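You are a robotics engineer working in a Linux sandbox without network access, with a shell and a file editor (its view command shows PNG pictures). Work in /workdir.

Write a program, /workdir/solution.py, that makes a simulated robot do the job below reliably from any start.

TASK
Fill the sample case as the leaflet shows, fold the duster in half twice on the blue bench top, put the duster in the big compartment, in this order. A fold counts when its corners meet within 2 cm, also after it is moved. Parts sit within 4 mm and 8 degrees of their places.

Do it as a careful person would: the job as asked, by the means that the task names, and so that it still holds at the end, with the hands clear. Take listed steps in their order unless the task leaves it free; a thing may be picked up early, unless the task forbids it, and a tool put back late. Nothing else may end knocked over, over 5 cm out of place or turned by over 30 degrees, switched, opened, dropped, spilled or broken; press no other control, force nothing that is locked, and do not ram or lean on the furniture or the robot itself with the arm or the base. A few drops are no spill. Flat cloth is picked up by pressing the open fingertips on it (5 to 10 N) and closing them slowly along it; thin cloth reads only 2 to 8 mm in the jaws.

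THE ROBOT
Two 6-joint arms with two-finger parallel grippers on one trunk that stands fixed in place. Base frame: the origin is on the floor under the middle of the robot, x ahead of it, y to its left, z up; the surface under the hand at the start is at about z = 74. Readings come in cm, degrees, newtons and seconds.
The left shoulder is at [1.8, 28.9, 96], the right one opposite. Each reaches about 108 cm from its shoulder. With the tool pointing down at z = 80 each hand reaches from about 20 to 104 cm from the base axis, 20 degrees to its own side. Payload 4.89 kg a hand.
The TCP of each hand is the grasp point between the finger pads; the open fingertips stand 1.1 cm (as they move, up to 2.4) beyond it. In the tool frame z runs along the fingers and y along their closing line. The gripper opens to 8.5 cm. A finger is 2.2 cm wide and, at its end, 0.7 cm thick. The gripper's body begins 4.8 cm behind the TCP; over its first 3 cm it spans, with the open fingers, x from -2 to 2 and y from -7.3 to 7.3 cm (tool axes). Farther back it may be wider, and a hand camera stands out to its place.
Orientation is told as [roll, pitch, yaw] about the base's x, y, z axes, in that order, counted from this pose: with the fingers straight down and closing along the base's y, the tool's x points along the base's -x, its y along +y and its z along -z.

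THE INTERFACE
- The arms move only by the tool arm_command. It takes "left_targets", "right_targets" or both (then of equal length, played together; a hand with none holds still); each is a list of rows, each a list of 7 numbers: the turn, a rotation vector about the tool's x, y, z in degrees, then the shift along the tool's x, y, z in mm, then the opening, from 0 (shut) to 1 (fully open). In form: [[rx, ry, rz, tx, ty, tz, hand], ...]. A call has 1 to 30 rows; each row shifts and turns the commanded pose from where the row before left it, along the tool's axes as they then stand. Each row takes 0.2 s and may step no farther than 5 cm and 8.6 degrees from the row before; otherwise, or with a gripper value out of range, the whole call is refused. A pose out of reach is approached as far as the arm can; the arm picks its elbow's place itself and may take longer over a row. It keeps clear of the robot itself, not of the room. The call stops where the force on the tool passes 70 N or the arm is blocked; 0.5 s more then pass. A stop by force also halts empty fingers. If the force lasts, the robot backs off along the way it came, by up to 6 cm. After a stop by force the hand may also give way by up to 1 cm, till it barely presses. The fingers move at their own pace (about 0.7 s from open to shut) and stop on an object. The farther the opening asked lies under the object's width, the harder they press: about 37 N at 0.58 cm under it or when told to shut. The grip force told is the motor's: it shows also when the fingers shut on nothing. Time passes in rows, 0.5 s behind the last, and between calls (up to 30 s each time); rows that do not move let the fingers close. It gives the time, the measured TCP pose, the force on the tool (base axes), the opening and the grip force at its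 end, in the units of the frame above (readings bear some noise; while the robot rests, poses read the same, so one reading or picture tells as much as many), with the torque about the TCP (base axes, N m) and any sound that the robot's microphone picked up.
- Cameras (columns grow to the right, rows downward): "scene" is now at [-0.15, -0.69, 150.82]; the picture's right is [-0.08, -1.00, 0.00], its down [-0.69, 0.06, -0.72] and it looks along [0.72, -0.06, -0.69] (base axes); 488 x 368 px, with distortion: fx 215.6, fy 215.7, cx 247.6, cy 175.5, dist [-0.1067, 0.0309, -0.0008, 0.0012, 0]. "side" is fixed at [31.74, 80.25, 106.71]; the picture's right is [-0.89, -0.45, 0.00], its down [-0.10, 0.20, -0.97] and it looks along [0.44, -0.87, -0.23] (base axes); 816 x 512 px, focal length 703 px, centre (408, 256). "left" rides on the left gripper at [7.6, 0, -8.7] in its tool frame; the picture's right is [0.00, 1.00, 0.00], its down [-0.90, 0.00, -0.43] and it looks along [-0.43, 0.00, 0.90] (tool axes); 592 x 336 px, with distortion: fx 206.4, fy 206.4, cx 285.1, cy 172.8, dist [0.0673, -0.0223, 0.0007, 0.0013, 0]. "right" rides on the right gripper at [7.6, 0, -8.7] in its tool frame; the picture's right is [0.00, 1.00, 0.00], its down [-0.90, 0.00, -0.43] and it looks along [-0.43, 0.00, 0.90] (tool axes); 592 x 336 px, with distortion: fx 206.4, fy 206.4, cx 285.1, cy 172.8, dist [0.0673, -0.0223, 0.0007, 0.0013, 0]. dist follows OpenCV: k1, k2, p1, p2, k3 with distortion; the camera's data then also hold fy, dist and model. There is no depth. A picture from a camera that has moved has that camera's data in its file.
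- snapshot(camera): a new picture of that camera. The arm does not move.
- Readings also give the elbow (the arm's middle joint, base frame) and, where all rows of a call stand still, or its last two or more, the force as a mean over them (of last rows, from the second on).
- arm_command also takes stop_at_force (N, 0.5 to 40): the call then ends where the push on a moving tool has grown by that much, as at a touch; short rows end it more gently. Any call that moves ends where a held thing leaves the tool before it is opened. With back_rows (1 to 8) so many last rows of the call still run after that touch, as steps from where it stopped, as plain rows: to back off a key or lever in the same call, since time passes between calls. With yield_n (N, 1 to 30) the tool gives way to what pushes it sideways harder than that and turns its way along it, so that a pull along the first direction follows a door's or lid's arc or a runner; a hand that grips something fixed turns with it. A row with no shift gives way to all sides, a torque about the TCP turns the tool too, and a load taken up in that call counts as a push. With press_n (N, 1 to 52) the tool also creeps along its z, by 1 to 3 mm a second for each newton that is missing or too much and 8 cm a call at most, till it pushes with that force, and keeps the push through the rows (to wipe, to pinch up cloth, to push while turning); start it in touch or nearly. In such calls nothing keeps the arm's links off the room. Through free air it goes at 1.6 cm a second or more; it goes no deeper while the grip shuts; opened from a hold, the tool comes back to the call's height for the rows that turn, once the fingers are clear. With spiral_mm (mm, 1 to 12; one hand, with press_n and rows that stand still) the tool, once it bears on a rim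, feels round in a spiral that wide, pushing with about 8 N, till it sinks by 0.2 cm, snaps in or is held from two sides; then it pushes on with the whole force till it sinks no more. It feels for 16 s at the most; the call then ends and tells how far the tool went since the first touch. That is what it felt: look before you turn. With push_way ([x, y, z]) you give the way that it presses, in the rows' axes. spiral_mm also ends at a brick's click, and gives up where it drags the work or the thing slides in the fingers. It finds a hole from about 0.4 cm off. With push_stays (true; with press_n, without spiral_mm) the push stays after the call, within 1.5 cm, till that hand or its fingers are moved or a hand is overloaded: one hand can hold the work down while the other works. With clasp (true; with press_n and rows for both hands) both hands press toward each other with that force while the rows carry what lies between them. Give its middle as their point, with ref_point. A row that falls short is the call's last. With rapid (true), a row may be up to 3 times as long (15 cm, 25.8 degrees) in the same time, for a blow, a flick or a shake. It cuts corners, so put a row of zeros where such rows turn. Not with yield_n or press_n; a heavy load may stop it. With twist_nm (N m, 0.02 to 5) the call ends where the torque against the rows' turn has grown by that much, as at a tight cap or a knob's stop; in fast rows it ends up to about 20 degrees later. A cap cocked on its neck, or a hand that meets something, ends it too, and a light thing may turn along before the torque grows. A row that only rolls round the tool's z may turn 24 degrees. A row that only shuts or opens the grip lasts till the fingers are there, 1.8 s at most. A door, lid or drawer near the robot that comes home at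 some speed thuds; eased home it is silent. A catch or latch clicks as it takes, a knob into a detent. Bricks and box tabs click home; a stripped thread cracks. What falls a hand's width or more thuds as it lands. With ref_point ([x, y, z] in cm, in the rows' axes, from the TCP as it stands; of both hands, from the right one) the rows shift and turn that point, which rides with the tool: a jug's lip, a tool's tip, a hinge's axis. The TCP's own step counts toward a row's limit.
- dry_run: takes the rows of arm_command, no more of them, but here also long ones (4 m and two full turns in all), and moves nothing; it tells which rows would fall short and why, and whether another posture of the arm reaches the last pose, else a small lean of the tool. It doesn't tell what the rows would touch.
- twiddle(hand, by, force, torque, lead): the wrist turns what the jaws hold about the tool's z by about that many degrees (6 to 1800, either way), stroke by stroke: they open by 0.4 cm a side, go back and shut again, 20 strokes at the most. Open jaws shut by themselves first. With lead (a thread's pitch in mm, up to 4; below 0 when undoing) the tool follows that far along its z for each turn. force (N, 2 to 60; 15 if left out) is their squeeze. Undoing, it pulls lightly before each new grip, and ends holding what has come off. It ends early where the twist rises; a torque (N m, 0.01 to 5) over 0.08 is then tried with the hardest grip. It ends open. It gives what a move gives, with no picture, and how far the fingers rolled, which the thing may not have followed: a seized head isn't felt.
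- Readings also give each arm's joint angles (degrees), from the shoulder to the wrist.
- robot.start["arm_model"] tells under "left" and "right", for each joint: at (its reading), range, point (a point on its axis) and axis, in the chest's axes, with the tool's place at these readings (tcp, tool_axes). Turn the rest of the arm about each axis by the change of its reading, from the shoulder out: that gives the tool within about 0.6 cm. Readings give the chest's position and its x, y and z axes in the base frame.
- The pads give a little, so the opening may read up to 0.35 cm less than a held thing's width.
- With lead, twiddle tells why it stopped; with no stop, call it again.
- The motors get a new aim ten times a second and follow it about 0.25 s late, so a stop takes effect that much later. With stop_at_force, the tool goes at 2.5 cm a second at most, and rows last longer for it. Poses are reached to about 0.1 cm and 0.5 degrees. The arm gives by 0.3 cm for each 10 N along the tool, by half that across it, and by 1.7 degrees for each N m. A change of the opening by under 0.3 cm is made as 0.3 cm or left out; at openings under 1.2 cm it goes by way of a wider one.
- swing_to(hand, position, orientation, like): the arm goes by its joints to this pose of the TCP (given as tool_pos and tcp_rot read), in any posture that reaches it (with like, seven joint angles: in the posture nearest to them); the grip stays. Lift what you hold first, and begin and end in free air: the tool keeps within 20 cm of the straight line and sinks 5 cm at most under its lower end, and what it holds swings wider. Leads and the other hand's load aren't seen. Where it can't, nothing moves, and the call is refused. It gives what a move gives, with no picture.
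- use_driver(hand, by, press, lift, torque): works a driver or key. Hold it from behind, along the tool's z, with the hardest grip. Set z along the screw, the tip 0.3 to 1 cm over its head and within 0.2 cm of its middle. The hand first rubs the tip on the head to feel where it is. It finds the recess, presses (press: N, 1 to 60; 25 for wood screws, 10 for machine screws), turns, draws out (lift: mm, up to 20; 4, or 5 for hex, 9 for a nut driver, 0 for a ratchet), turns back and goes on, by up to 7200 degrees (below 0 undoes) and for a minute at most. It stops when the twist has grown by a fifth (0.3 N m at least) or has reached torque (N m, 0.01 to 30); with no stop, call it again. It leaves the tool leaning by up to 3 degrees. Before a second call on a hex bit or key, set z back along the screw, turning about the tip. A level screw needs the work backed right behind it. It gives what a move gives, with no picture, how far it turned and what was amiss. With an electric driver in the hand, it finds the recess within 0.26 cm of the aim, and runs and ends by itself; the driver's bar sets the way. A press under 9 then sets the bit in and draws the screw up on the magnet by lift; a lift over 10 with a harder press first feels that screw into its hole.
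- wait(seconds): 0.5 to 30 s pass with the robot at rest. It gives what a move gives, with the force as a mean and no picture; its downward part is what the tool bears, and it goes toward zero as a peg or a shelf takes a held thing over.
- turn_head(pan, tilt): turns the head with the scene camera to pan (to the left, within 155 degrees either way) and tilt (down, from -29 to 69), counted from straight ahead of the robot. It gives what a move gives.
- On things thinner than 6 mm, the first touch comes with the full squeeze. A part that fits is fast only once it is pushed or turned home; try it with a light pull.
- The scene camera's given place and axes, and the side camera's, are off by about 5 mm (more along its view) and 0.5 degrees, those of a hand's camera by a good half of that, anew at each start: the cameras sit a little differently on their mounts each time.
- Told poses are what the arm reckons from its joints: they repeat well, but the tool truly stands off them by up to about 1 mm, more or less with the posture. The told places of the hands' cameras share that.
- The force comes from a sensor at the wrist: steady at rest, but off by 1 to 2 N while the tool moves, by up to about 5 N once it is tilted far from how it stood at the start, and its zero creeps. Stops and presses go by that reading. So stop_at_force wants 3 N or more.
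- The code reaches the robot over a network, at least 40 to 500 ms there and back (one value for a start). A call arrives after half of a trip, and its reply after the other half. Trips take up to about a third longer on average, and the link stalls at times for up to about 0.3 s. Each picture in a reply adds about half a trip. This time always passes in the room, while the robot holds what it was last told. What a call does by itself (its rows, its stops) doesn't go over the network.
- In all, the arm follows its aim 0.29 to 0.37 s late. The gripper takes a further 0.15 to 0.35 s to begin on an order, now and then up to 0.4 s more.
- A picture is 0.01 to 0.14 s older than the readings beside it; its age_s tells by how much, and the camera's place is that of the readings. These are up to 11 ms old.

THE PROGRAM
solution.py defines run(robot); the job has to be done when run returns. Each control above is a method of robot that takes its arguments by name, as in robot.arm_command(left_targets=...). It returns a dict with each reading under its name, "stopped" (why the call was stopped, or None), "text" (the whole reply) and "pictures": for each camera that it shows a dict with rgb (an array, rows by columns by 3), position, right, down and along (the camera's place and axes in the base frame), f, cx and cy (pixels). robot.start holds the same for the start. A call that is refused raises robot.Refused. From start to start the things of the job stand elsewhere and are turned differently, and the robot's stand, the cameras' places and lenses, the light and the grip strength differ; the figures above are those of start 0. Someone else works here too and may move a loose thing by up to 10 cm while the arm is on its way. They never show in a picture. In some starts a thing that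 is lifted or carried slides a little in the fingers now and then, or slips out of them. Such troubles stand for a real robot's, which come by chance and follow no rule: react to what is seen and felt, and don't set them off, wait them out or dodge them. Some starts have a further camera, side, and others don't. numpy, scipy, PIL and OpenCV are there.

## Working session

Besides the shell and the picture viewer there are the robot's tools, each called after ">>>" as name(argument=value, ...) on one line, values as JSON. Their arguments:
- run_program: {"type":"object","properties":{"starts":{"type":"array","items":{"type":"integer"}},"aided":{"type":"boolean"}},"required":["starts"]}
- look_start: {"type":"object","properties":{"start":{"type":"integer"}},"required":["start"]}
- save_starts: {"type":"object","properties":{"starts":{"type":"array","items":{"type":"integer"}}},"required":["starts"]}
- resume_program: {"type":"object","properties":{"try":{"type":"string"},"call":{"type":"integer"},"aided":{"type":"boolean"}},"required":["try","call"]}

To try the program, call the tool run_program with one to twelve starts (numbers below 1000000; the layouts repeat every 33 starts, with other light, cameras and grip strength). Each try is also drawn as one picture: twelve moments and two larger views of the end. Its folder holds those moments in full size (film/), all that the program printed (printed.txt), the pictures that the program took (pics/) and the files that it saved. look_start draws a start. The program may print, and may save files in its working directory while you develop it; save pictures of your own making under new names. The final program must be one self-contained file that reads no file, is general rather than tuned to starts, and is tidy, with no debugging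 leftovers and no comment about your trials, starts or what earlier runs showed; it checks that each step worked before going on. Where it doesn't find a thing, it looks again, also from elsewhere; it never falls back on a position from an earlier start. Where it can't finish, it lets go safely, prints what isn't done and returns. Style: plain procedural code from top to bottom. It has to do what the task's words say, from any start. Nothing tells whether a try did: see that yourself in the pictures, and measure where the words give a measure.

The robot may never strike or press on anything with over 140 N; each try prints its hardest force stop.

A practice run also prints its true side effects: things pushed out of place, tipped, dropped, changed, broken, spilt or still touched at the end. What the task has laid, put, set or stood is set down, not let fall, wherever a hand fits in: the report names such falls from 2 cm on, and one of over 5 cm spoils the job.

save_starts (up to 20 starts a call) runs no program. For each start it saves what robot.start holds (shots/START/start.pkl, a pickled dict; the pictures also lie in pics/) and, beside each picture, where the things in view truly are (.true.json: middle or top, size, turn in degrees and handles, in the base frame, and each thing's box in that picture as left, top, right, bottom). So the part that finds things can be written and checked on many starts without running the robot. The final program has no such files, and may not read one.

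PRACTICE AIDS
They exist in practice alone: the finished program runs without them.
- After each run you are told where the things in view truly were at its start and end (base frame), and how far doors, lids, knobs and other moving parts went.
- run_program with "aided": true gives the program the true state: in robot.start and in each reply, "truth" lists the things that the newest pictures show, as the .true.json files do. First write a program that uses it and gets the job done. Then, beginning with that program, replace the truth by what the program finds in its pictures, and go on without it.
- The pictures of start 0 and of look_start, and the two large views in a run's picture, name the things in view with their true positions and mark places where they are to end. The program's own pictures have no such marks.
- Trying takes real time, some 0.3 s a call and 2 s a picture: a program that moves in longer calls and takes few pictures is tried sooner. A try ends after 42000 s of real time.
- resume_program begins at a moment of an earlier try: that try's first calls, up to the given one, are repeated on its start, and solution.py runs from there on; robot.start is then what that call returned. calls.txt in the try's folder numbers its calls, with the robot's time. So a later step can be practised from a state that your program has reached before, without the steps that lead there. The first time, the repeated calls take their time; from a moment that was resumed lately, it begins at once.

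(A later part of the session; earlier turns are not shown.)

>>> run_program(starts=[100,102,110,112,113,114,118,121,122,125,101,105], aided=true)

```text
start 100: the program crashed; ended at 751 s after 423 calls; force stops 0; side effects: none; picture: runs/020_start100/film.png
truly, at the start (base frame, cm): sample case middle [77.6, 3.5, 75.1], turned 176.0 degrees; neon sample middle [106.2, -37.5, 74.8], turned -39.0 degrees; neon sample middle [78.2, -33.3, 74.8], turned -77.0 degrees; neon sample middle [69.3, -25.0, 74.8], turned 166.0 degrees; neon sample middle [81.8, -22.6, 74.8], turned 151.0 degrees; neon sample middle [67.6, -36.5, 74.8], turned -81.0 degrees; neon sample middle [63.5, -21.5, 74.8], turned -4.0 degrees; neon sample middle [74.1, -21.3, 74.8], turned 178.0 degrees; neon sample middle [99.1, -30.0, 74.8], turned -103.0 degrees; remote middle [94.3, -20.1, 74.8], turned 164.0 degrees; battery pack middle [90.4, -39.3, 75.1], turned 70.0 degrees; duster middle [82.9, 30.2, 75.7], its own corners [[76.9, 37.6, 76.3], [81.6, 33.3, 74.1], [95.3, 25.2, 74.1], [80.9, 38.0, 76.2]], 27% lying open; blue bench top top [94.0, 10.0, 74.0], turned -90.0 degrees; big compartment top [82.1, 9.2, 74.5], turned 176.0 degrees
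truly, at the end (base frame, cm): sample case middle [77.6, 3.4, 75.1], turned 176.0 degrees; neon sample middle [88.2, -7.9, 75.3], turned 176.0 degrees; neon sample middle [85.0, -7.7, 75.3], turned -4.0 degrees; neon sample middle [81.7, -7.4, 75.3], turned 176.0 degrees; neon sample middle [78.4, -7.2, 75.3], turned 175.0 degrees; neon sample middle [75.1, -6.9, 75.3], turned -4.0 degrees; neon sample middle [71.9, -6.7, 75.3], turned -5.0 degrees; neon sample middle [68.5, -6.4, 75.3], turned 175.0 degrees; neon sample middle [65.2, -6.2, 75.3], turned 175.0 degrees; remote middle [67.6, 5.3, 75.3], turned 175.0 degrees; battery pack middle [68.4, 14.5, 75.6], turned 176.0 degrees; duster middle [81.8, 9.2, 74.9], its own corners [[75.1, 16.7, 74.9], [75.5, 16.0, 75.1], [75.2, 17.0, 74.6], [75.5, 16.9, 74.8]], 26% lying open; blue bench top top [94.0, 10.0, 74.0], turned -90.0 degrees; big compartment top [82.0, 9.0, 74.5], turned 176.0 degrees
Traceback (most recent call last):
  File "solution.py", line 1655, in run
    _run(robot)
    ~~~~^^^^^^^
  File "solution.py", line 1612, in run
    undone += ['the duster is not folded twice'] * (state['stage'] < 2)
              ~~~~~~~~~~~~~~~~~~~~~~~~~~~~~~~~~~~^~~~~~~~~~~~~~~~~~~~~~
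TypeError: can't multiply sequence by non-int of type 'numpy.bool'

start 102: the program ran to its end; ended at 1178 s after 614 calls; force stops 0; side effects: none; picture: runs/020_start102/film.png
truly, at the start (base frame, cm): sample case middle [83.3, 12.6, 75.1], turned -93.0 degrees; neon sample middle [85.8, -15.9, 74.8], turned -173.0 degrees; neon sample middle [70.5, -18.9, 74.8], turned 154.0 degrees; neon sample middle [64.4, -6.1, 74.8], turned -92.0 degrees; neon sample middle [83.0, -24.7, 74.8], turned -101.0 degrees; neon sample middle [67.6, -30.8, 74.8], turned 65.0 degrees; neon sample middle [71.5, -39.5, 74.8], turned 4.0 degrees; neon sample middle [74.0, -8.4, 74.8], turned -96.0 degrees; neon sample middle [78.2, -28.4, 74.8], turned -88.0 degrees; remote middle [93.4, -17.0, 74.8], turned 14.0 degrees; battery pack middle [88.1, -32.9, 75.1], turned 134.0 degrees; duster middle [77.5, 35.8, 75.7], its own corners [[72.0, 44.6, 74.7], [77.5, 39.4, 74.1], [86.7, 32.3, 74.1], [81.7, 45.0, 74.3]], 25% lying open; blue bench top top [94.0, 20.0, 74.0], turned -90.0 degrees; big compartment top [77.5, 16.9, 74.5], turned -93.0 degrees
truly, at the end (base frame, cm): sample case middle [82.9, 12.6, 75.1], turned -93.0 degrees; neon sample middle [93.9, 23.5, 75.3], turned -93.0 degrees; neon sample middle [93.7, 20.2, 75.3], turned -93.0 degrees; neon sample middle [93.6, 16.9, 75.3], turned -93.0 degrees; neon sample middle [93.4, 13.7, 75.3], turned -93.0 degrees; neon sample middle [93.2, 10.4, 75.3], turned 87.0 degrees; neon sample middle [93.0, 7.0, 75.3], turned 86.0 degrees; neon sample middle [92.8, 3.8, 75.3], turned -93.0 degrees; neon sample middle [92.6, 0.5, 75.3], turned -93.0 degrees; remote middle [81.1, 2.6, 75.3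], turned -93.0 degrees; battery pack middle [71.8, 3.2, 75.6], turned 87.0 degrees; duster middle [68.7, -22.4, 74.3], its own corners [[62.0, -37.4, 74.1], [61.2, -8.1, 74.1], [61.1, -8.1, 75.0], [62.1, -36.4, 74.5]], 51% lying open; blue bench top top [94.0, 20.0, 74.0], turned -90.0 degrees; big compartment top [77.2, 16.9, 74.5], turned -93.0 degrees

start 110: the program crashed; ended at 771 s after 394 calls; force stops 0; side effects: none; picture: runs/020_start110/film.png
truly, at the start (base frame, cm): sample case middle [76.8, 5.5, 75.1], turned -90.0 degrees; neon sample middle [80.1, -19.1, 74.8], turned -175.0 degrees; neon sample middle [87.6, -22.1, 74.8], turned -32.0 degrees; neon sample middle [64.1, -35.9, 74.8], turned 61.0 degrees; neon sample middle [72.5, -24.2, 74.8], turned -100.0 degrees; neon sample middle [73.6, -39.1, 74.8], turned -120.0 degrees; neon sample middle [66.2, -19.1, 74.8], turned 100.0 degrees; neon sample middle [94.8, -13.8, 74.8], turned 100.0 degrees; neon sample middle [78.5, -31.3, 74.8], turned 35.0 degrees; remote middle [94.8, -27.0, 74.8], turned 177.0 degrees; battery pack middle [96.3, -38.7, 75.1], turned 47.0 degrees; duster middle [77.9, 31.1, 76.1], its own corners [[69.9, 38.3, 75.4], [77.5, 35.4, 74.1], [86.6, 32.5, 74.4], [71.0, 37.0, 76.4]], 21% lying open; blue bench top top [94.0, 15.0, 74.0], turned -90.0 degrees; big compartment top [70.8, 9.5, 74.5], turned -90.0 degrees
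truly, at the end (base frame, cm): sample case middle [76.3, 5.5, 75.1], turned -90.0 degrees; neon sample middle [86.6, 16.9, 75.3], turned -90.0 degrees; neon sample middle [86.7, 13.7, 75.3], turned -90.0 degrees; neon sample middle [86.6, 10.3, 75.3], turned 90.0 degrees; neon sample middle [86.7, 7.1, 75.3], turned -90.0 degrees; neon sample middle [86.6, 3.7, 75.3], turned -90.0 degrees; neon sample middle [86.6, 0.5, 75.3], turned 90.0 degrees; neon sample middle [86.6, -2.7, 75.3], turned 90.0 degrees; neon sample middle [86.6, -6.1, 75.3], turned 90.0 degrees; remote middle [74.9, -4.5, 75.3], turned 90.0 degrees; battery pack middle [65.6, -4.5, 75.6], turned 90.0 degrees; duster middle [69.5, 9.1, 75.0], its own corners [[62.2, 2.2, 74.9], [62.4, 2.8, 74.8], [62.3, 2.2, 74.6], [62.4, 2.7, 75.1]], 26% lying open; blue bench top top [94.0, 15.0, 74.0], turned -90.0 degrees; big compartment top [70.3, 9.5, 74.5], turned -90.0 degrees; marker middle [70.1, -84.8, 74.8], turned 5.0 degrees
Traceback (most recent call last):
  File "solution.py", line 1655, in run
    _run(robot)
    ~~~~^^^^^^^
  File "solution.py", line 1612, in run
    undone += ['the duster is not folded twice'] * (state['stage'] < 2)
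              ~~~~~~~~~~~~~~~~~~~~~~~~~~~~~~~~~~~^~~~~~~~~~~~~~~~~~~~~~
TypeError: can't multiply sequence by non-int of type 'numpy.bool'

start 112: the program crashed; ended at 720 s after 369 calls; force stops 0; side effects: none; picture: runs/020_start112/film.png
truly, at the start (base frame, cm): sample case middle [83.1, 4.8, 75.1], turned -89.0 degrees; neon sample middle [61.7, -14.7, 74.8], turned -5.0 degrees; neon sample middle [67.7, -40.2, 74.8], turned -130.0 degrees; neon sample middle [76.8, -31.7, 74.8], turned -6.0 degrees; neon sample middle [84.3, -22.2, 74.8], turned 167.0 degrees; neon sample middle [76.3, -20.9, 74.8], turned 92.0 degrees; neon sample middle [87.1, -39.2, 74.8], turned 1.0 degrees; neon sample middle [81.4, -47.1, 74.8], turned -78.0 degrees; neon sample middle [69.6, -27.6, 74.8], turned 36.0 degrees; remote middle [92.3, -20.0, 74.8], turned -121.0 degrees; battery pack middle [97.5, -44.9, 75.1], turned 129.0 degrees; duster middle [82.2, 26.4, 76.3], its own corners [[74.0, 30.4, 76.2], [81.8, 26.7, 74.1], [90.7, 27.0, 74.1], [77.5, 32.1, 75.2]], 20% lying open; blue bench top top [94.0, 10.0, 74.0], turned -90.0 degrees; big compartment top [77.0, 8.6, 74.5], turned -89.0 degrees
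truly, at the end (base frame, cm): sample case middle [82.6, 4.8, 75.1], turned -89.0 degrees; neon sample middle [92.7, 16.5, 75.3], turned 91.0 degrees; neon sample middle [92.8, 13.2, 75.3], turned -89.0 degrees; neon sample middle [92.9, 9.9, 75.3], turned -89.0 degrees; neon sample middle [92.9, 6.6, 75.3], turned 91.0 degrees; neon sample middle [93.0, 3.3, 75.3], turned 91.0 degrees; neon sample middle [93.0, 0.0, 75.3], turned 91.0 degrees; neon sample middle [93.1, -3.4, 75.3], turned -89.0 degrees; neon sample middle [93.1, -6.6, 75.3], turned 91.0 degrees; remote middle [81.6, -5.2, 75.3], turned -88.0 degrees; battery pack middle [72.2, -5.4, 75.6], turned 92.0 degrees; duster middle [76.1, 8.3, 75.1], its own corners [[69.2, 1.4, 74.7], [69.5, 1.3, 74.9], [69.4, 1.2, 75.9], [69.1, 1.5, 74.6]], 26% lying open; blue bench top top [94.0, 10.0, 74.0], turned -90.0 degrees; big compartment top [76.6, 8.7, 74.5], turned -89.0 degrees
Traceback (most recent call last):
  File "solution.py", line 1655, in run
    _run(robot)
    ~~~~^^^^^^^
  File "solution.py", line 1612, in run
    undone += ['the duster is not folded twice'] * (state['stage'] < 2)
              ~~~~~~~~~~~~~~~~~~~~~~~~~~~~~~~~~~~^~~~~~~~~~~~~~~~~~~~~~
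TypeError: can't multiply sequence by non-int of type 'numpy.bool'

start 113: the program crashed; ended at 939 s after 571 calls; force stops 0; side effects: none; picture: runs/020_start113/film.png
truly, at the start (base frame, cm): sample case middle [79.6, 16.0, 75.1], turned -91.0 degrees; neon sample middle [68.1, -21.0, 74.8], turned 80.0 degrees; neon sample middle [81.4, -23.7, 74.8], turned 95.0 degrees; neon sample middle [78.5, -31.9, 74.8], turned -130.0 degrees; neon sample middle [77.8, -4.1, 74.8], turned 87.0 degrees; neon sample middle [67.0, -33.6, 74.8], turned -16.0 degrees; neon sample middle [60.5, -23.8, 74.8], turned 22.0 degrees; neon sample middle [76.9, -11.5, 74.8], turned 67.0 degrees; neon sample middle [85.8, -12.4, 74.8], turned -7.0 degrees; remote middle [95.0, -8.9, 74.8], turned 167.0 degrees; battery pack middle [105.1, -22.6, 75.1], turned 75.0 degrees; duster middle [82.9, 40.2, 75.7], its own corners [[76.9, 47.6, 76.3], [81.6, 43.3, 74.1], [95.3, 35.2, 74.1], [80.9, 48.0, 76.2]], 27% lying open; blue bench top top [94.0, 20.0, 74.0], turned -90.0 degrees; big compartment top [73.7, 20.1, 74.5], turned -91.0 degrees
truly, at the end (base frame, cm): sample case middle [79.3, 16.0, 75.1], turned -91.0 degrees; neon sample middle [89.9, 27.4, 75.3], turned 89.0 degrees; neon sample middle [89.9, 24.2, 75.3], turned 89.0 degrees; neon sample middle [89.8, 20.8, 75.3], turned -91.0 degrees; neon sample middle [89.8, 17.5, 75.3], turned 89.0 degrees; neon sample middle [89.7, 14.2, 75.3], turned 89.0 degrees; neon sample middle [89.7, 10.9, 75.3], turned 89.0 degrees; neon sample middle [89.5, 7.7, 75.3], turned 89.0 degrees; neon sample middle [89.5, 4.3, 75.3], turned -91.0 degrees; remote middle [77.9, 6.0, 75.3], turned 89.0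 degrees; battery pack middle [68.6, 6.2, 75.6], turned 89.0 degrees; duster middle [73.0, 20.4, 74.9], its own corners [[66.3, 27.4, 74.7], [66.5, 27.5, 74.6], [66.2, 27.3, 75.8], [66.0, 27.3, 74.9]], 27% lying open; blue bench top top [94.0, 20.0, 74.0], turned -90.0 degrees; big compartment top [73.4, 20.1, 74.5], turned -91.0 degrees; marker middle [70.1, -79.8, 74.8], turned 5.0 degrees; torch middle [70.0, -87.0, 75.2], turned -6.0 degrees
Traceback (most recent call last):
  File "solution.py", line 1655, in run
    _run(robot)
    ~~~~^^^^^^^
  File "solution.py", line 1612, in run
    undone += ['the duster is not folded twice'] * (state['stage'] < 2)
              ~~~~~~~~~~~~~~~~~~~~~~~~~~~~~~~~~~~^~~~~~~~~~~~~~~~~~~~~~
TypeError: can't multiply sequence by non-int of type 'numpy.bool'

start 114: the program crashed; ended at 816 s after 401 calls; force stops 0; side effects: none; picture: runs/020_start114/film.png
truly, at the start (base frame, cm): sample case middle [79.5, 2.5, 75.1], turned 4.0 degrees; neon sample middle [88.2, -19.2, 74.8], turned 110.0 degrees; neon sample middle [60.3, -36.0, 74.8], turned -3.0 degrees; neon sample middle [77.2, -23.3, 74.8], turned -96.0 degrees; neon sample middle [74.2, -41.6, 74.8], turned -96.0 degrees; neon sample middle [90.5, -46.7, 74.8], turned -141.0 degrees; neon sample middle [103.3, -38.9, 74.8], turned -12.0 degrees; neon sample middle [73.2, -34.4, 74.8], turned 122.0 degrees; neon sample middle [64.3, -38.7, 74.8], turned -168.0 degrees; remote middle [100.5, -25.6, 74.8], turned 18.0 degrees; battery pack middle [91.4, -33.1, 75.1], turned 170.0 degrees; duster middle [80.0, 35.2, 76.6], its own corners [[77.6, 45.2, 76.2], [82.0, 38.6, 74.1], [87.0, 29.0, 74.1], [77.9, 39.1, 76.7]], 18% lying open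; blue bench top top [94.0, 10.0, 74.0], turned -90.0 degrees; big compartment top [75.9, -3.8, 74.5], turned 4.0 degrees
truly, at the end (base frame, cm): sample case middle [79.5, 2.4, 75.1], turned 4.0 degrees; neon sample middle [67.4, 12.0, 75.3], turned -177.0 degrees; neon sample middle [70.7, 12.3, 75.3], turned -177.0 degrees; neon sample middle [74.0, 12.5, 75.3], turned 3.0 degrees; neon sample middle [77.2, 12.7, 75.3], turned 3.0 degrees; neon sample middle [80.5, 12.8, 75.3], turned 4.0 degrees; neon sample middle [83.8, 13.0, 75.3], turned 3.0 degrees; neon sample middle [87.1, 13.3, 75.3], turned -177.0 degrees; neon sample middle [90.4, 13.6, 75.3], turned -177.0 degrees; remote middle [89.6, 1.7, 75.3], turned -176.0 degrees; battery pack middle [90.1, -7.6, 75.6], turned -176.0 degrees; duster middle [74.9, -3.6, 75.1], its own corners [[67.8, 2.8, 75.1], [68.7, 2.6, 75.2], [68.4, 3.0, 74.6], [68.4, 3.0, 74.9]], 24% lying open; blue bench top top [94.0, 10.0, 74.0], turned -90.0 degrees; big compartment top [75.9, -3.9, 74.5], turned 4.0 degrees
Traceback (most recent call last):
  File "solution.py", line 1655, in run
    _run(robot)
    ~~~~^^^^^^^
  File "solution.py", line 1612, in run
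    undone += ['the duster is not folded twice'] * (state['stage'] < 2)
              ~~~~~~~~~~~~~~~~~~~~~~~~~~~~~~~~~~~^~~~~~~~~~~~~~~~~~~~~~
TypeError: can't multiply sequence by non-int of type 'numpy.bool'

start 118: the program crashed; ended at 770 s after 411 calls; force stops 0; side effects: none; picture: runs/020_start118/film.png
truly, at the start (base frame, cm): sample case middle [79.8, 4.3, 75.1], turned -88.0 degrees; neon sample middle [107.3, -36.3, 74.8], turned -90.0 degrees; neon sample middle [76.3, -46.4, 74.8], turned 90.0 degrees; neon sample middle [97.7, -17.9, 74.8], turned -114.0 degrees; neon sample middle [67.8, -21.8, 74.8], turned -127.0 degrees; neon sample middle [86.3, -40.1, 74.8], turned 44.0 degrees; neon sample middle [62.3, -38.3, 74.8], turned -160.0 degrees; neon sample middle [76.7, -38.5, 74.8], turned -80.0 degrees; neon sample middle [78.9, -22.5, 74.8], turned -98.0 degrees; remote middle [85.4, -28.0, 74.8], turned -75.0 degrees; battery pack middle [101.5, -28.4, 75.1], turned 2.0 degrees; duster middle [82.9, 30.2, 75.7], its own corners [[76.9, 37.6, 76.3], [81.6, 33.3, 74.1], [95.3, 25.2, 74.1], [80.9, 38.0, 76.2]], 27% lying open; blue bench top top [94.0, 10.0, 74.0], turned -90.0 degrees; big compartment top [73.6, 8.1, 74.5], turned -88.0 degrees
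truly, at the end (base frame, cm): sample case middle [79.4, 4.3, 75.1], turned -88.0 degrees; neon sample middle [89.3, 16.2, 75.3], turned -88.0 degrees; neon sample middle [89.6, 12.8, 75.3], turned 92.0 degrees; neon sample middle [89.5, 9.6, 75.3], turned -88.0 degrees; neon sample middle [89.7, 6.3, 75.3], turned -88.0 degrees; neon sample middle [89.8, 3.1, 75.3], turned 92.0 degrees; neon sample middle [89.9, -0.3, 75.3], turned -88.0 degrees; neon sample middle [90.1, -3.5, 75.3], turned -88.0 degrees; neon sample middle [90.1, -6.8, 75.3], turned -88.0 degrees; remote middle [78.5, -5.6, 75.3], turned -88.0 degrees; battery pack middle [69.2, -5.9, 75.6], turned 92.0 degrees; duster middle [72.9, 8.0, 75.0], its own corners [[66.3, 0.9, 74.9], [66.2, 1.2, 74.6], [66.6, 0.5, 75.5], [66.2, 0.7, 75.5]], 26% lying open; blue bench top top [94.0, 10.0, 74.0], turned -90.0 degrees; big compartment top [73.3, 8.1, 74.5], turned -88.0 degrees
Traceback (most recent call last):
  File "solution.py", line 1655, in run
    _run(robot)
    ~~~~^^^^^^^
  File "solution.py", line 1612, in run
    undone += ['the duster is not folded twice'] * (state['stage'] < 2)
              ~~~~~~~~~~~~~~~~~~~~~~~~~~~~~~~~~~~^~~~~~~~~~~~~~~~~~~~~~
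TypeError: can't multiply sequence by non-int of type 'numpy.bool'

start 121: the program crashed; ended at 1172 s after 589 calls; force stops 0; side effects: none; picture: runs/020_start121/film.png
truly, at the start (base frame, cm): sample case middle [77.4, 7.6, 75.1], turned -174.0 degrees; neon sample middle [67.7, -42.6, 74.8], turned -88.0 degrees; neon sample middle [66.9, -24.7, 74.8], turned -84.0 degrees; neon sample middle [65.4, -16.0, 74.8], turned -72.0 degrees; neon sample middle [75.0, -19.9, 74.8], turned -174.0 degrees; neon sample middle [63.1, -31.3, 74.8], turned -138.0 degrees; neon sample middle [72.8, -35.1, 74.8], turned 133.0 degrees; neon sample middle [80.1, -17.0, 74.8], turned 29.0 degrees; neon sample middle [65.6, -20.4, 74.8], turned -95.0 degrees; remote middle [94.8, -33.5, 74.8], turned -133.0 degrees; battery pack middle [87.3, -19.4, 75.1], turned 76.0 degrees; duster middle [86.1, 39.0, 76.1], its own corners [[78.4, 45.0, 76.1], [85.4, 42.9, 74.1], [95.0, 40.0, 74.1], [82.1, 46.1, 74.9]], 20% lying open; blue bench top top [94.0, 15.0, 74.0], turned -90.0 degrees; big compartment top [80.7, 14.0, 74.5], turned -174.0 degrees
truly, at the end (base frame, cm): sample case middle [77.4, 7.5, 75.1], turned -174.0 degrees; neon sample middle [90.0, -1.7, 75.3], turned 7.0 degrees; neon sample middle [86.7, -2.0, 75.3], turned 7.0 degrees; neon sample middle [83.4, -2.3, 75.3], turned 7.0 degrees; neon sample middle [80.1, -2.7, 75.3], turned 7.0 degrees; neon sample middle [76.9, -3.1, 75.3], turned 6.0 degrees; neon sample middle [73.6, -3.4, 75.3], turned -173.0 degrees; neon sample middle [70.3, -3.8, 75.3], turned -174.0 degrees; neon sample middle [67.0, -4.1, 75.3], turned 7.0 degrees; remote middle [67.3, 7.5, 75.3], turned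 6.0 degrees; battery pack middle [66.3, 16.7, 75.6], turned -174.0 degrees; duster middle [80.5, 14.2, 74.9], its own corners [[72.7, 20.4, 75.4], [72.7, 20.1, 75.1], [72.5, 20.2, 74.6], [73.2, 19.9, 75.7]], 26% lying open; blue bench top top [94.0, 15.0, 74.0], turned -90.0 degrees; big compartment top [80.7, 13.9, 74.5], turned -174.0 degrees; marker middle [70.1, -84.8, 74.8], turned 5.0 degrees
Traceback (most recent call last):
  File "solution.py", line 1655, in run
    _run(robot)
    ~~~~^^^^^^^
  File "solution.py", line 1612, in run
    undone += ['the duster is not folded twice'] * (state['stage'] < 2)
              ~~~~~~~~~~~~~~~~~~~~~~~~~~~~~~~~~~~^~~~~~~~~~~~~~~~~~~~~~
TypeError: can't multiply sequence by non-int of type 'numpy.bool'

start 122: the program crashed; ended at 842 s after 469 calls; force stops 0; side effects: none; picture: runs/020_start122/film.png
truly, at the start (base frame, cm): sample case middle [82.0, 22.6, 75.1], turned 2.0 degrees; neon sample middle [84.6, -14.5, 74.8], turned -177.0 degrees; neon sample middle [74.0, -6.5, 74.8], turned -63.0 degrees; neon sample middle [66.6, -27.3, 74.8], turned 158.0 degrees; neon sample middle [76.4, -13.3, 74.8], turned 105.0 degrees; neon sample middle [65.0, -12.7, 74.8], turned 105.0 degrees; neon sample middle [83.9, -24.5, 74.8], turned -25.0 degrees; neon sample middle [81.0, 1.7, 74.8], turned -73.0 degrees; neon sample middle [65.6, 0.5, 74.8], turned -97.0 degrees; remote middle [92.4, -7.5, 74.8], turned 58.0 degrees; battery pack middle [90.8, -20.0, 75.1], turned 26.0 degrees; duster middle [78.8, 54.8, 75.8], its own corners [[73.7, 62.2, 74.3], [80.5, 58.1, 74.1], [88.2, 50.9, 75.7], [75.9, 63.2, 74.9]], 20% lying open; blue bench top top [94.0, 30.0, 74.0], turned -90.0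 degrees; big compartment top [78.2, 16.5, 74.5], turned 2.0 degrees
truly, at the end (base frame, cm): sample case middle [82.0, 22.7, 75.1], turned 3.0 degrees; neon sample middle [70.1, 32.5, 75.3], turned -178.0 degrees; neon sample middle [73.3, 32.6, 75.3], turned 3.0 degrees; neon sample middle [76.7, 32.8, 75.3], turned 2.0 degrees; neon sample middle [80.0, 33.0, 75.3], turned -178.0 degrees; neon sample middle [83.3, 33.1, 75.3], turned -177.0 degrees; neon sample middle [86.5, 33.2, 75.3], turned 3.0 degrees; neon sample middle [89.8, 33.4, 75.3], turned 2.0 degrees; neon sample middle [93.1, 33.5, 75.3], turned 2.0 degrees; remote middle [92.1, 22.0, 75.3], turned 3.0 degrees; battery pack middle [92.4, 12.7, 75.6], turned 2.0 degrees; duster middle [77.4, 16.8, 75.1], its own corners [[70.3, 23.3, 75.1], [70.4, 23.4, 75.2], [70.3, 23.5, 75.6], [70.9, 23.4, 75.9]], 25% lying open; blue bench top top [94.0, 30.0, 74.0], turned -90.0 degrees; big compartment top [78.3, 16.5, 74.5], turned 3.0 degrees; marker middle [70.1, -69.8, 74.8], turned 5.0 degrees; torch middle [70.0, -77.0, 75.2], turned -6.0 degrees
Traceback (most recent call last):
  File "solution.py", line 1655, in run
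    _run(robot)
    ~~~~^^^^^^^
  File "solution.py", line 1612, in run
    undone += ['the duster is not folded twice'] * (state['stage'] < 2)
              ~~~~~~~~~~~~~~~~~~~~~~~~~~~~~~~~~~~^~~~~~~~~~~~~~~~~~~~~~
TypeError: can't multiply sequence by non-int of type 'numpy.bool'

start 125: the program crashed; ended at 1031 s after 471 calls; force stops 0; side effects: none; picture: runs/020_start125/film.png
truly, at the start (base frame, cm): sample case middle [82.0, 8.4, 75.1], turned -92.0 degrees; neon sample middle [85.8, -26.2, 74.8], turned -146.0 degrees; neon sample middle [76.6, -31.2, 74.8], turned -76.0 degrees; neon sample middle [81.9, -15.7, 74.8], turned -95.0 degrees; neon sample middle [92.5, -17.0, 74.8], turned 106.0 degrees; neon sample middle [72.4, -38.7, 74.8], turned -3.0 degrees; neon sample middle [65.1, -25.1, 74.8], turned 0.0 degrees; neon sample middle [79.2, -23.4, 74.8], turned 175.0 degrees; neon sample middle [80.6, -10.0, 74.8], turned -95.0 degrees; remote middle [97.9, -30.5, 74.8], turned -94.0 degrees; battery pack middle [107.6, -26.8, 75.1], turned 54.0 degrees; duster middle [88.3, 32.0, 76.3], its own corners [[86.7, 42.2, 74.3], [89.2, 33.6, 74.1], [94.2, 24.6, 74.1], [87.1, 37.2, 77.5]], 21% lying open; blue bench top top [99.0, 15.0, 74.0], turned -90.0 degrees; big compartment top [76.2, 12.6, 74.5], turned -92.0 degrees
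truly, at the end (base frame, cm): sample case middle [81.7, 8.3, 75.1], turned -92.0 degrees; neon sample middle [92.4, 19.4, 75.3], turned 88.0 degrees; neon sample middle [92.3, 16.1, 75.3], turned -93.0 degrees; neon sample middle [92.2, 12.8, 75.3], turned -93.0 degrees; neon sample middle [92.2, 9.5, 75.3], turned 87.0 degrees; neon sample middle [91.9, 6.3, 75.3], turned 87.0 degrees; neon sample middle [91.8, 3.0, 75.3], turned 87.0 degrees; neon sample middle [91.6, -0.4, 75.3], turned 87.0 degrees; neon sample middle [91.5, -3.6, 75.3], turned -93.0 degrees; remote middle [80.0, -1.6, 75.3], turned -92.0 degrees; battery pack middle [70.7, -1.2, 75.6], turned -93.0 degrees; duster middle [75.5, 12.7, 75.1], its own corners [[68.5, 19.9, 74.7], [69.3, 20.2, 74.6], [69.5, 20.1, 75.6], [69.8, 20.2, 74.8]], 25% lying open; blue bench top top [99.0, 15.0, 74.0], turned -90.0 degrees; big compartment top [75.8, 12.6, 74.5], turned -92.0 degrees; marker middle [75.1, -84.8, 74.8], turned 5.0 degrees
Traceback (most recent call last):
  File "solution.py", line 1655, in run
    _run(robot)
    ~~~~^^^^^^^
  File "solution.py", line 1612, in run
    undone += ['the duster is not folded twice'] * (state['stage'] < 2)
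              ~~~~~~~~~~~~~~~~~~~~~~~~~~~~~~~~~~~^~~~~~~~~~~~~~~~~~~~~~
TypeError: can't multiply sequence by non-int of type 'numpy.bool'

start 101: the program crashed; ended at 871 s after 460 calls; force stops 0; side effects: none; picture: runs/020_start101/film.png
truly, at the start (base frame, cm): sample case middle [87.3, -7.3, 75.1], turned 86.0 degrees; neon sample middle [102.3, -33.7, 74.8], turned -157.0 degrees; neon sample middle [91.8, -44.4, 74.8], turned 137.0 degrees; neon sample middle [71.9, -55.5, 74.8], turned 111.0 degrees; neon sample middle [71.1, -45.5, 74.8], turned 117.0 degrees; neon sample middle [91.0, -29.2, 74.8], turned 125.0 degrees; neon sample middle [80.5, -53.0, 74.8], turned 9.0 degrees; neon sample middle [82.9, -40.4, 74.8], turned -3.0 degrees; neon sample middle [68.9, -40.0, 74.8], turned -103.0 degrees; remote middle [87.6, -53.2, 74.8], turned 86.0 degrees; battery pack middle [81.1, -31.3, 75.1], turned -103.0 degrees; duster middle [81.3, 24.0, 75.8], its own corners [[74.3, 30.8, 76.3], [80.1, 27.3, 74.1], [90.6, 23.6, 74.5], [74.4, 30.2, 74.9]], 21% lying open; blue bench top top [99.0, 0.0, 74.0], turned -90.0 degrees; big compartment top [93.0, -11.7, 74.5], turned 86.0 degrees
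truly, at the end (base frame, cm): sample case middle [86.9, -7.2, 75.1], turned 86.0 degrees; neon sample middle [75.8, -18.1, 75.3], turned 86.0 degrees; neon sample middle [76.1, -14.8, 75.3], turned 86.0 degrees; neon sample middle [76.2, -11.5, 75.3], turned 87.0 degrees; neon sample middle [76.4, -8.2, 75.3], turned 86.0 degrees; neon sample middle [76.6, -5.0, 75.3], turned 86.0 degrees; neon sample middle [76.8, -1.7, 75.3], turned 86.0 degrees; neon sample middle [77.1, 1.7, 75.3], turned 86.0 degrees; neon sample middle [77.3, 5.0, 75.3], turned -94.0 degrees; remote middle [88.7, 2.7, 75.3], turned 86.0 degrees; battery pack middle [98.0, 2.0, 75.6], turned -94.0 degrees; duster middle [92.2, -11.8, 75.1], its own corners [[85.1, -18.4, 75.0], [84.9, -18.3, 74.7], [85.1, -18.8, 74.6], [85.1, -17.5, 75.4]], 26% lying open; blue bench top top [99.0, 0.0, 74.0], turned -90.0 degrees; big compartment top [92.7, -11.6, 74.5], turned 86.0 degrees
Traceback (most recent call last):
  File "solution.py", line 1655, in run
    _run(robot)
    ~~~~^^^^^^^
  File "solution.py", line 1612, in run
    undone += ['the duster is not folded twice'] * (state['stage'] < 2)
              ~~~~~~~~~~~~~~~~~~~~~~~~~~~~~~~~~~~^~~~~~~~~~~~~~~~~~~~~~
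TypeError: can't multiply sequence by non-int of type 'numpy.bool'

start 105: the program crashed; ended at 681 s after 368 calls; force stops 0; side effects: none; picture: runs/020_start105/film.png
truly, at the start (base frame, cm): sample case middle [79.7, 0.2, 75.1], turned -98.0 degrees; neon sample middle [70.3, -44.2, 74.8], turned -16.0 degrees; neon sample middle [88.5, -40.1, 74.8], turned -172.0 degrees; neon sample middle [67.4, -20.3, 74.8], turned -95.0 degrees; neon sample middle [74.8, -28.1, 74.8], turned -2.0 degrees; neon sample middle [62.9, -40.2, 74.8], turned -39.0 degrees; neon sample middle [61.9, -27.8, 74.8], turned 156.0 degrees; neon sample middle [88.8, -25.1, 74.8], turned 128.0 degrees; neon sample middle [67.7, -31.2, 74.8], turned 163.0 degrees; remote middle [77.8, -42.4, 74.8], turned -135.0 degrees; battery pack middle [98.5, -20.8, 75.1], turned -133.0 degrees; duster middle [84.2, 28.3, 76.4], its own corners [[79.2, 38.2, 75.2], [83.5, 30.0, 74.1], [92.1, 28.2, 74.1], [80.4, 35.7, 76.0]], 20% lying open; blue bench top top [94.0, 10.0, 74.0], turned -90.0 degrees; big compartment top [74.3, 5.0, 74.5], turned -98.0 degrees
truly, at the end (base frame, cm): sample case middle [79.5, 0.2, 75.1], turned -98.0 degrees; neon sample middle [91.4, 10.2, 75.3], turned -98.0 degrees; neon sample middle [90.8, 7.0, 75.3], turned -98.0 degrees; neon sample middle [90.4, 3.8, 75.3], turned -98.0 degrees; neon sample middle [90.0, 0.3, 75.3], turned -98.0 degrees; neon sample middle [89.6, -2.9, 75.3], turned -98.0 degrees; neon sample middle [89.1, -6.1, 75.3], turned 82.0 degrees; neon sample middle [88.7, -9.4, 75.3], turned 82.0 degrees; neon sample middle [88.2, -12.7, 75.3], turned 83.0 degrees; remote middle [76.9, -9.5, 75.3],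 turned -98.0 degrees; battery pack middle [67.7, -8.3, 75.6], turned -97.0 degrees; duster middle [73.6, 4.8, 74.9], its own corners [[65.6, -1.1, 74.8], [65.8, -1.0, 74.6], [66.0, -1.3, 75.1], [65.8, -1.1, 75.0]], 26% lying open; blue bench top top [94.0, 10.0, 74.0], turned -90.0 degrees; big compartment top [74.1, 5.0, 74.5], turned -98.0 degrees
Traceback (most recent call last):
  File "solution.py", line 1655, in run
    _run(robot)
    ~~~~^^^^^^^
  File "solution.py", line 1612, in run
    undone += ['the duster is not folded twice'] * (state['stage'] < 2)
              ~~~~~~~~~~~~~~~~~~~~~~~~~~~~~~~~~~~^~~~~~~~~~~~~~~~~~~~~~
TypeError: can't multiply sequence by non-int of type 'numpy.bool'
```

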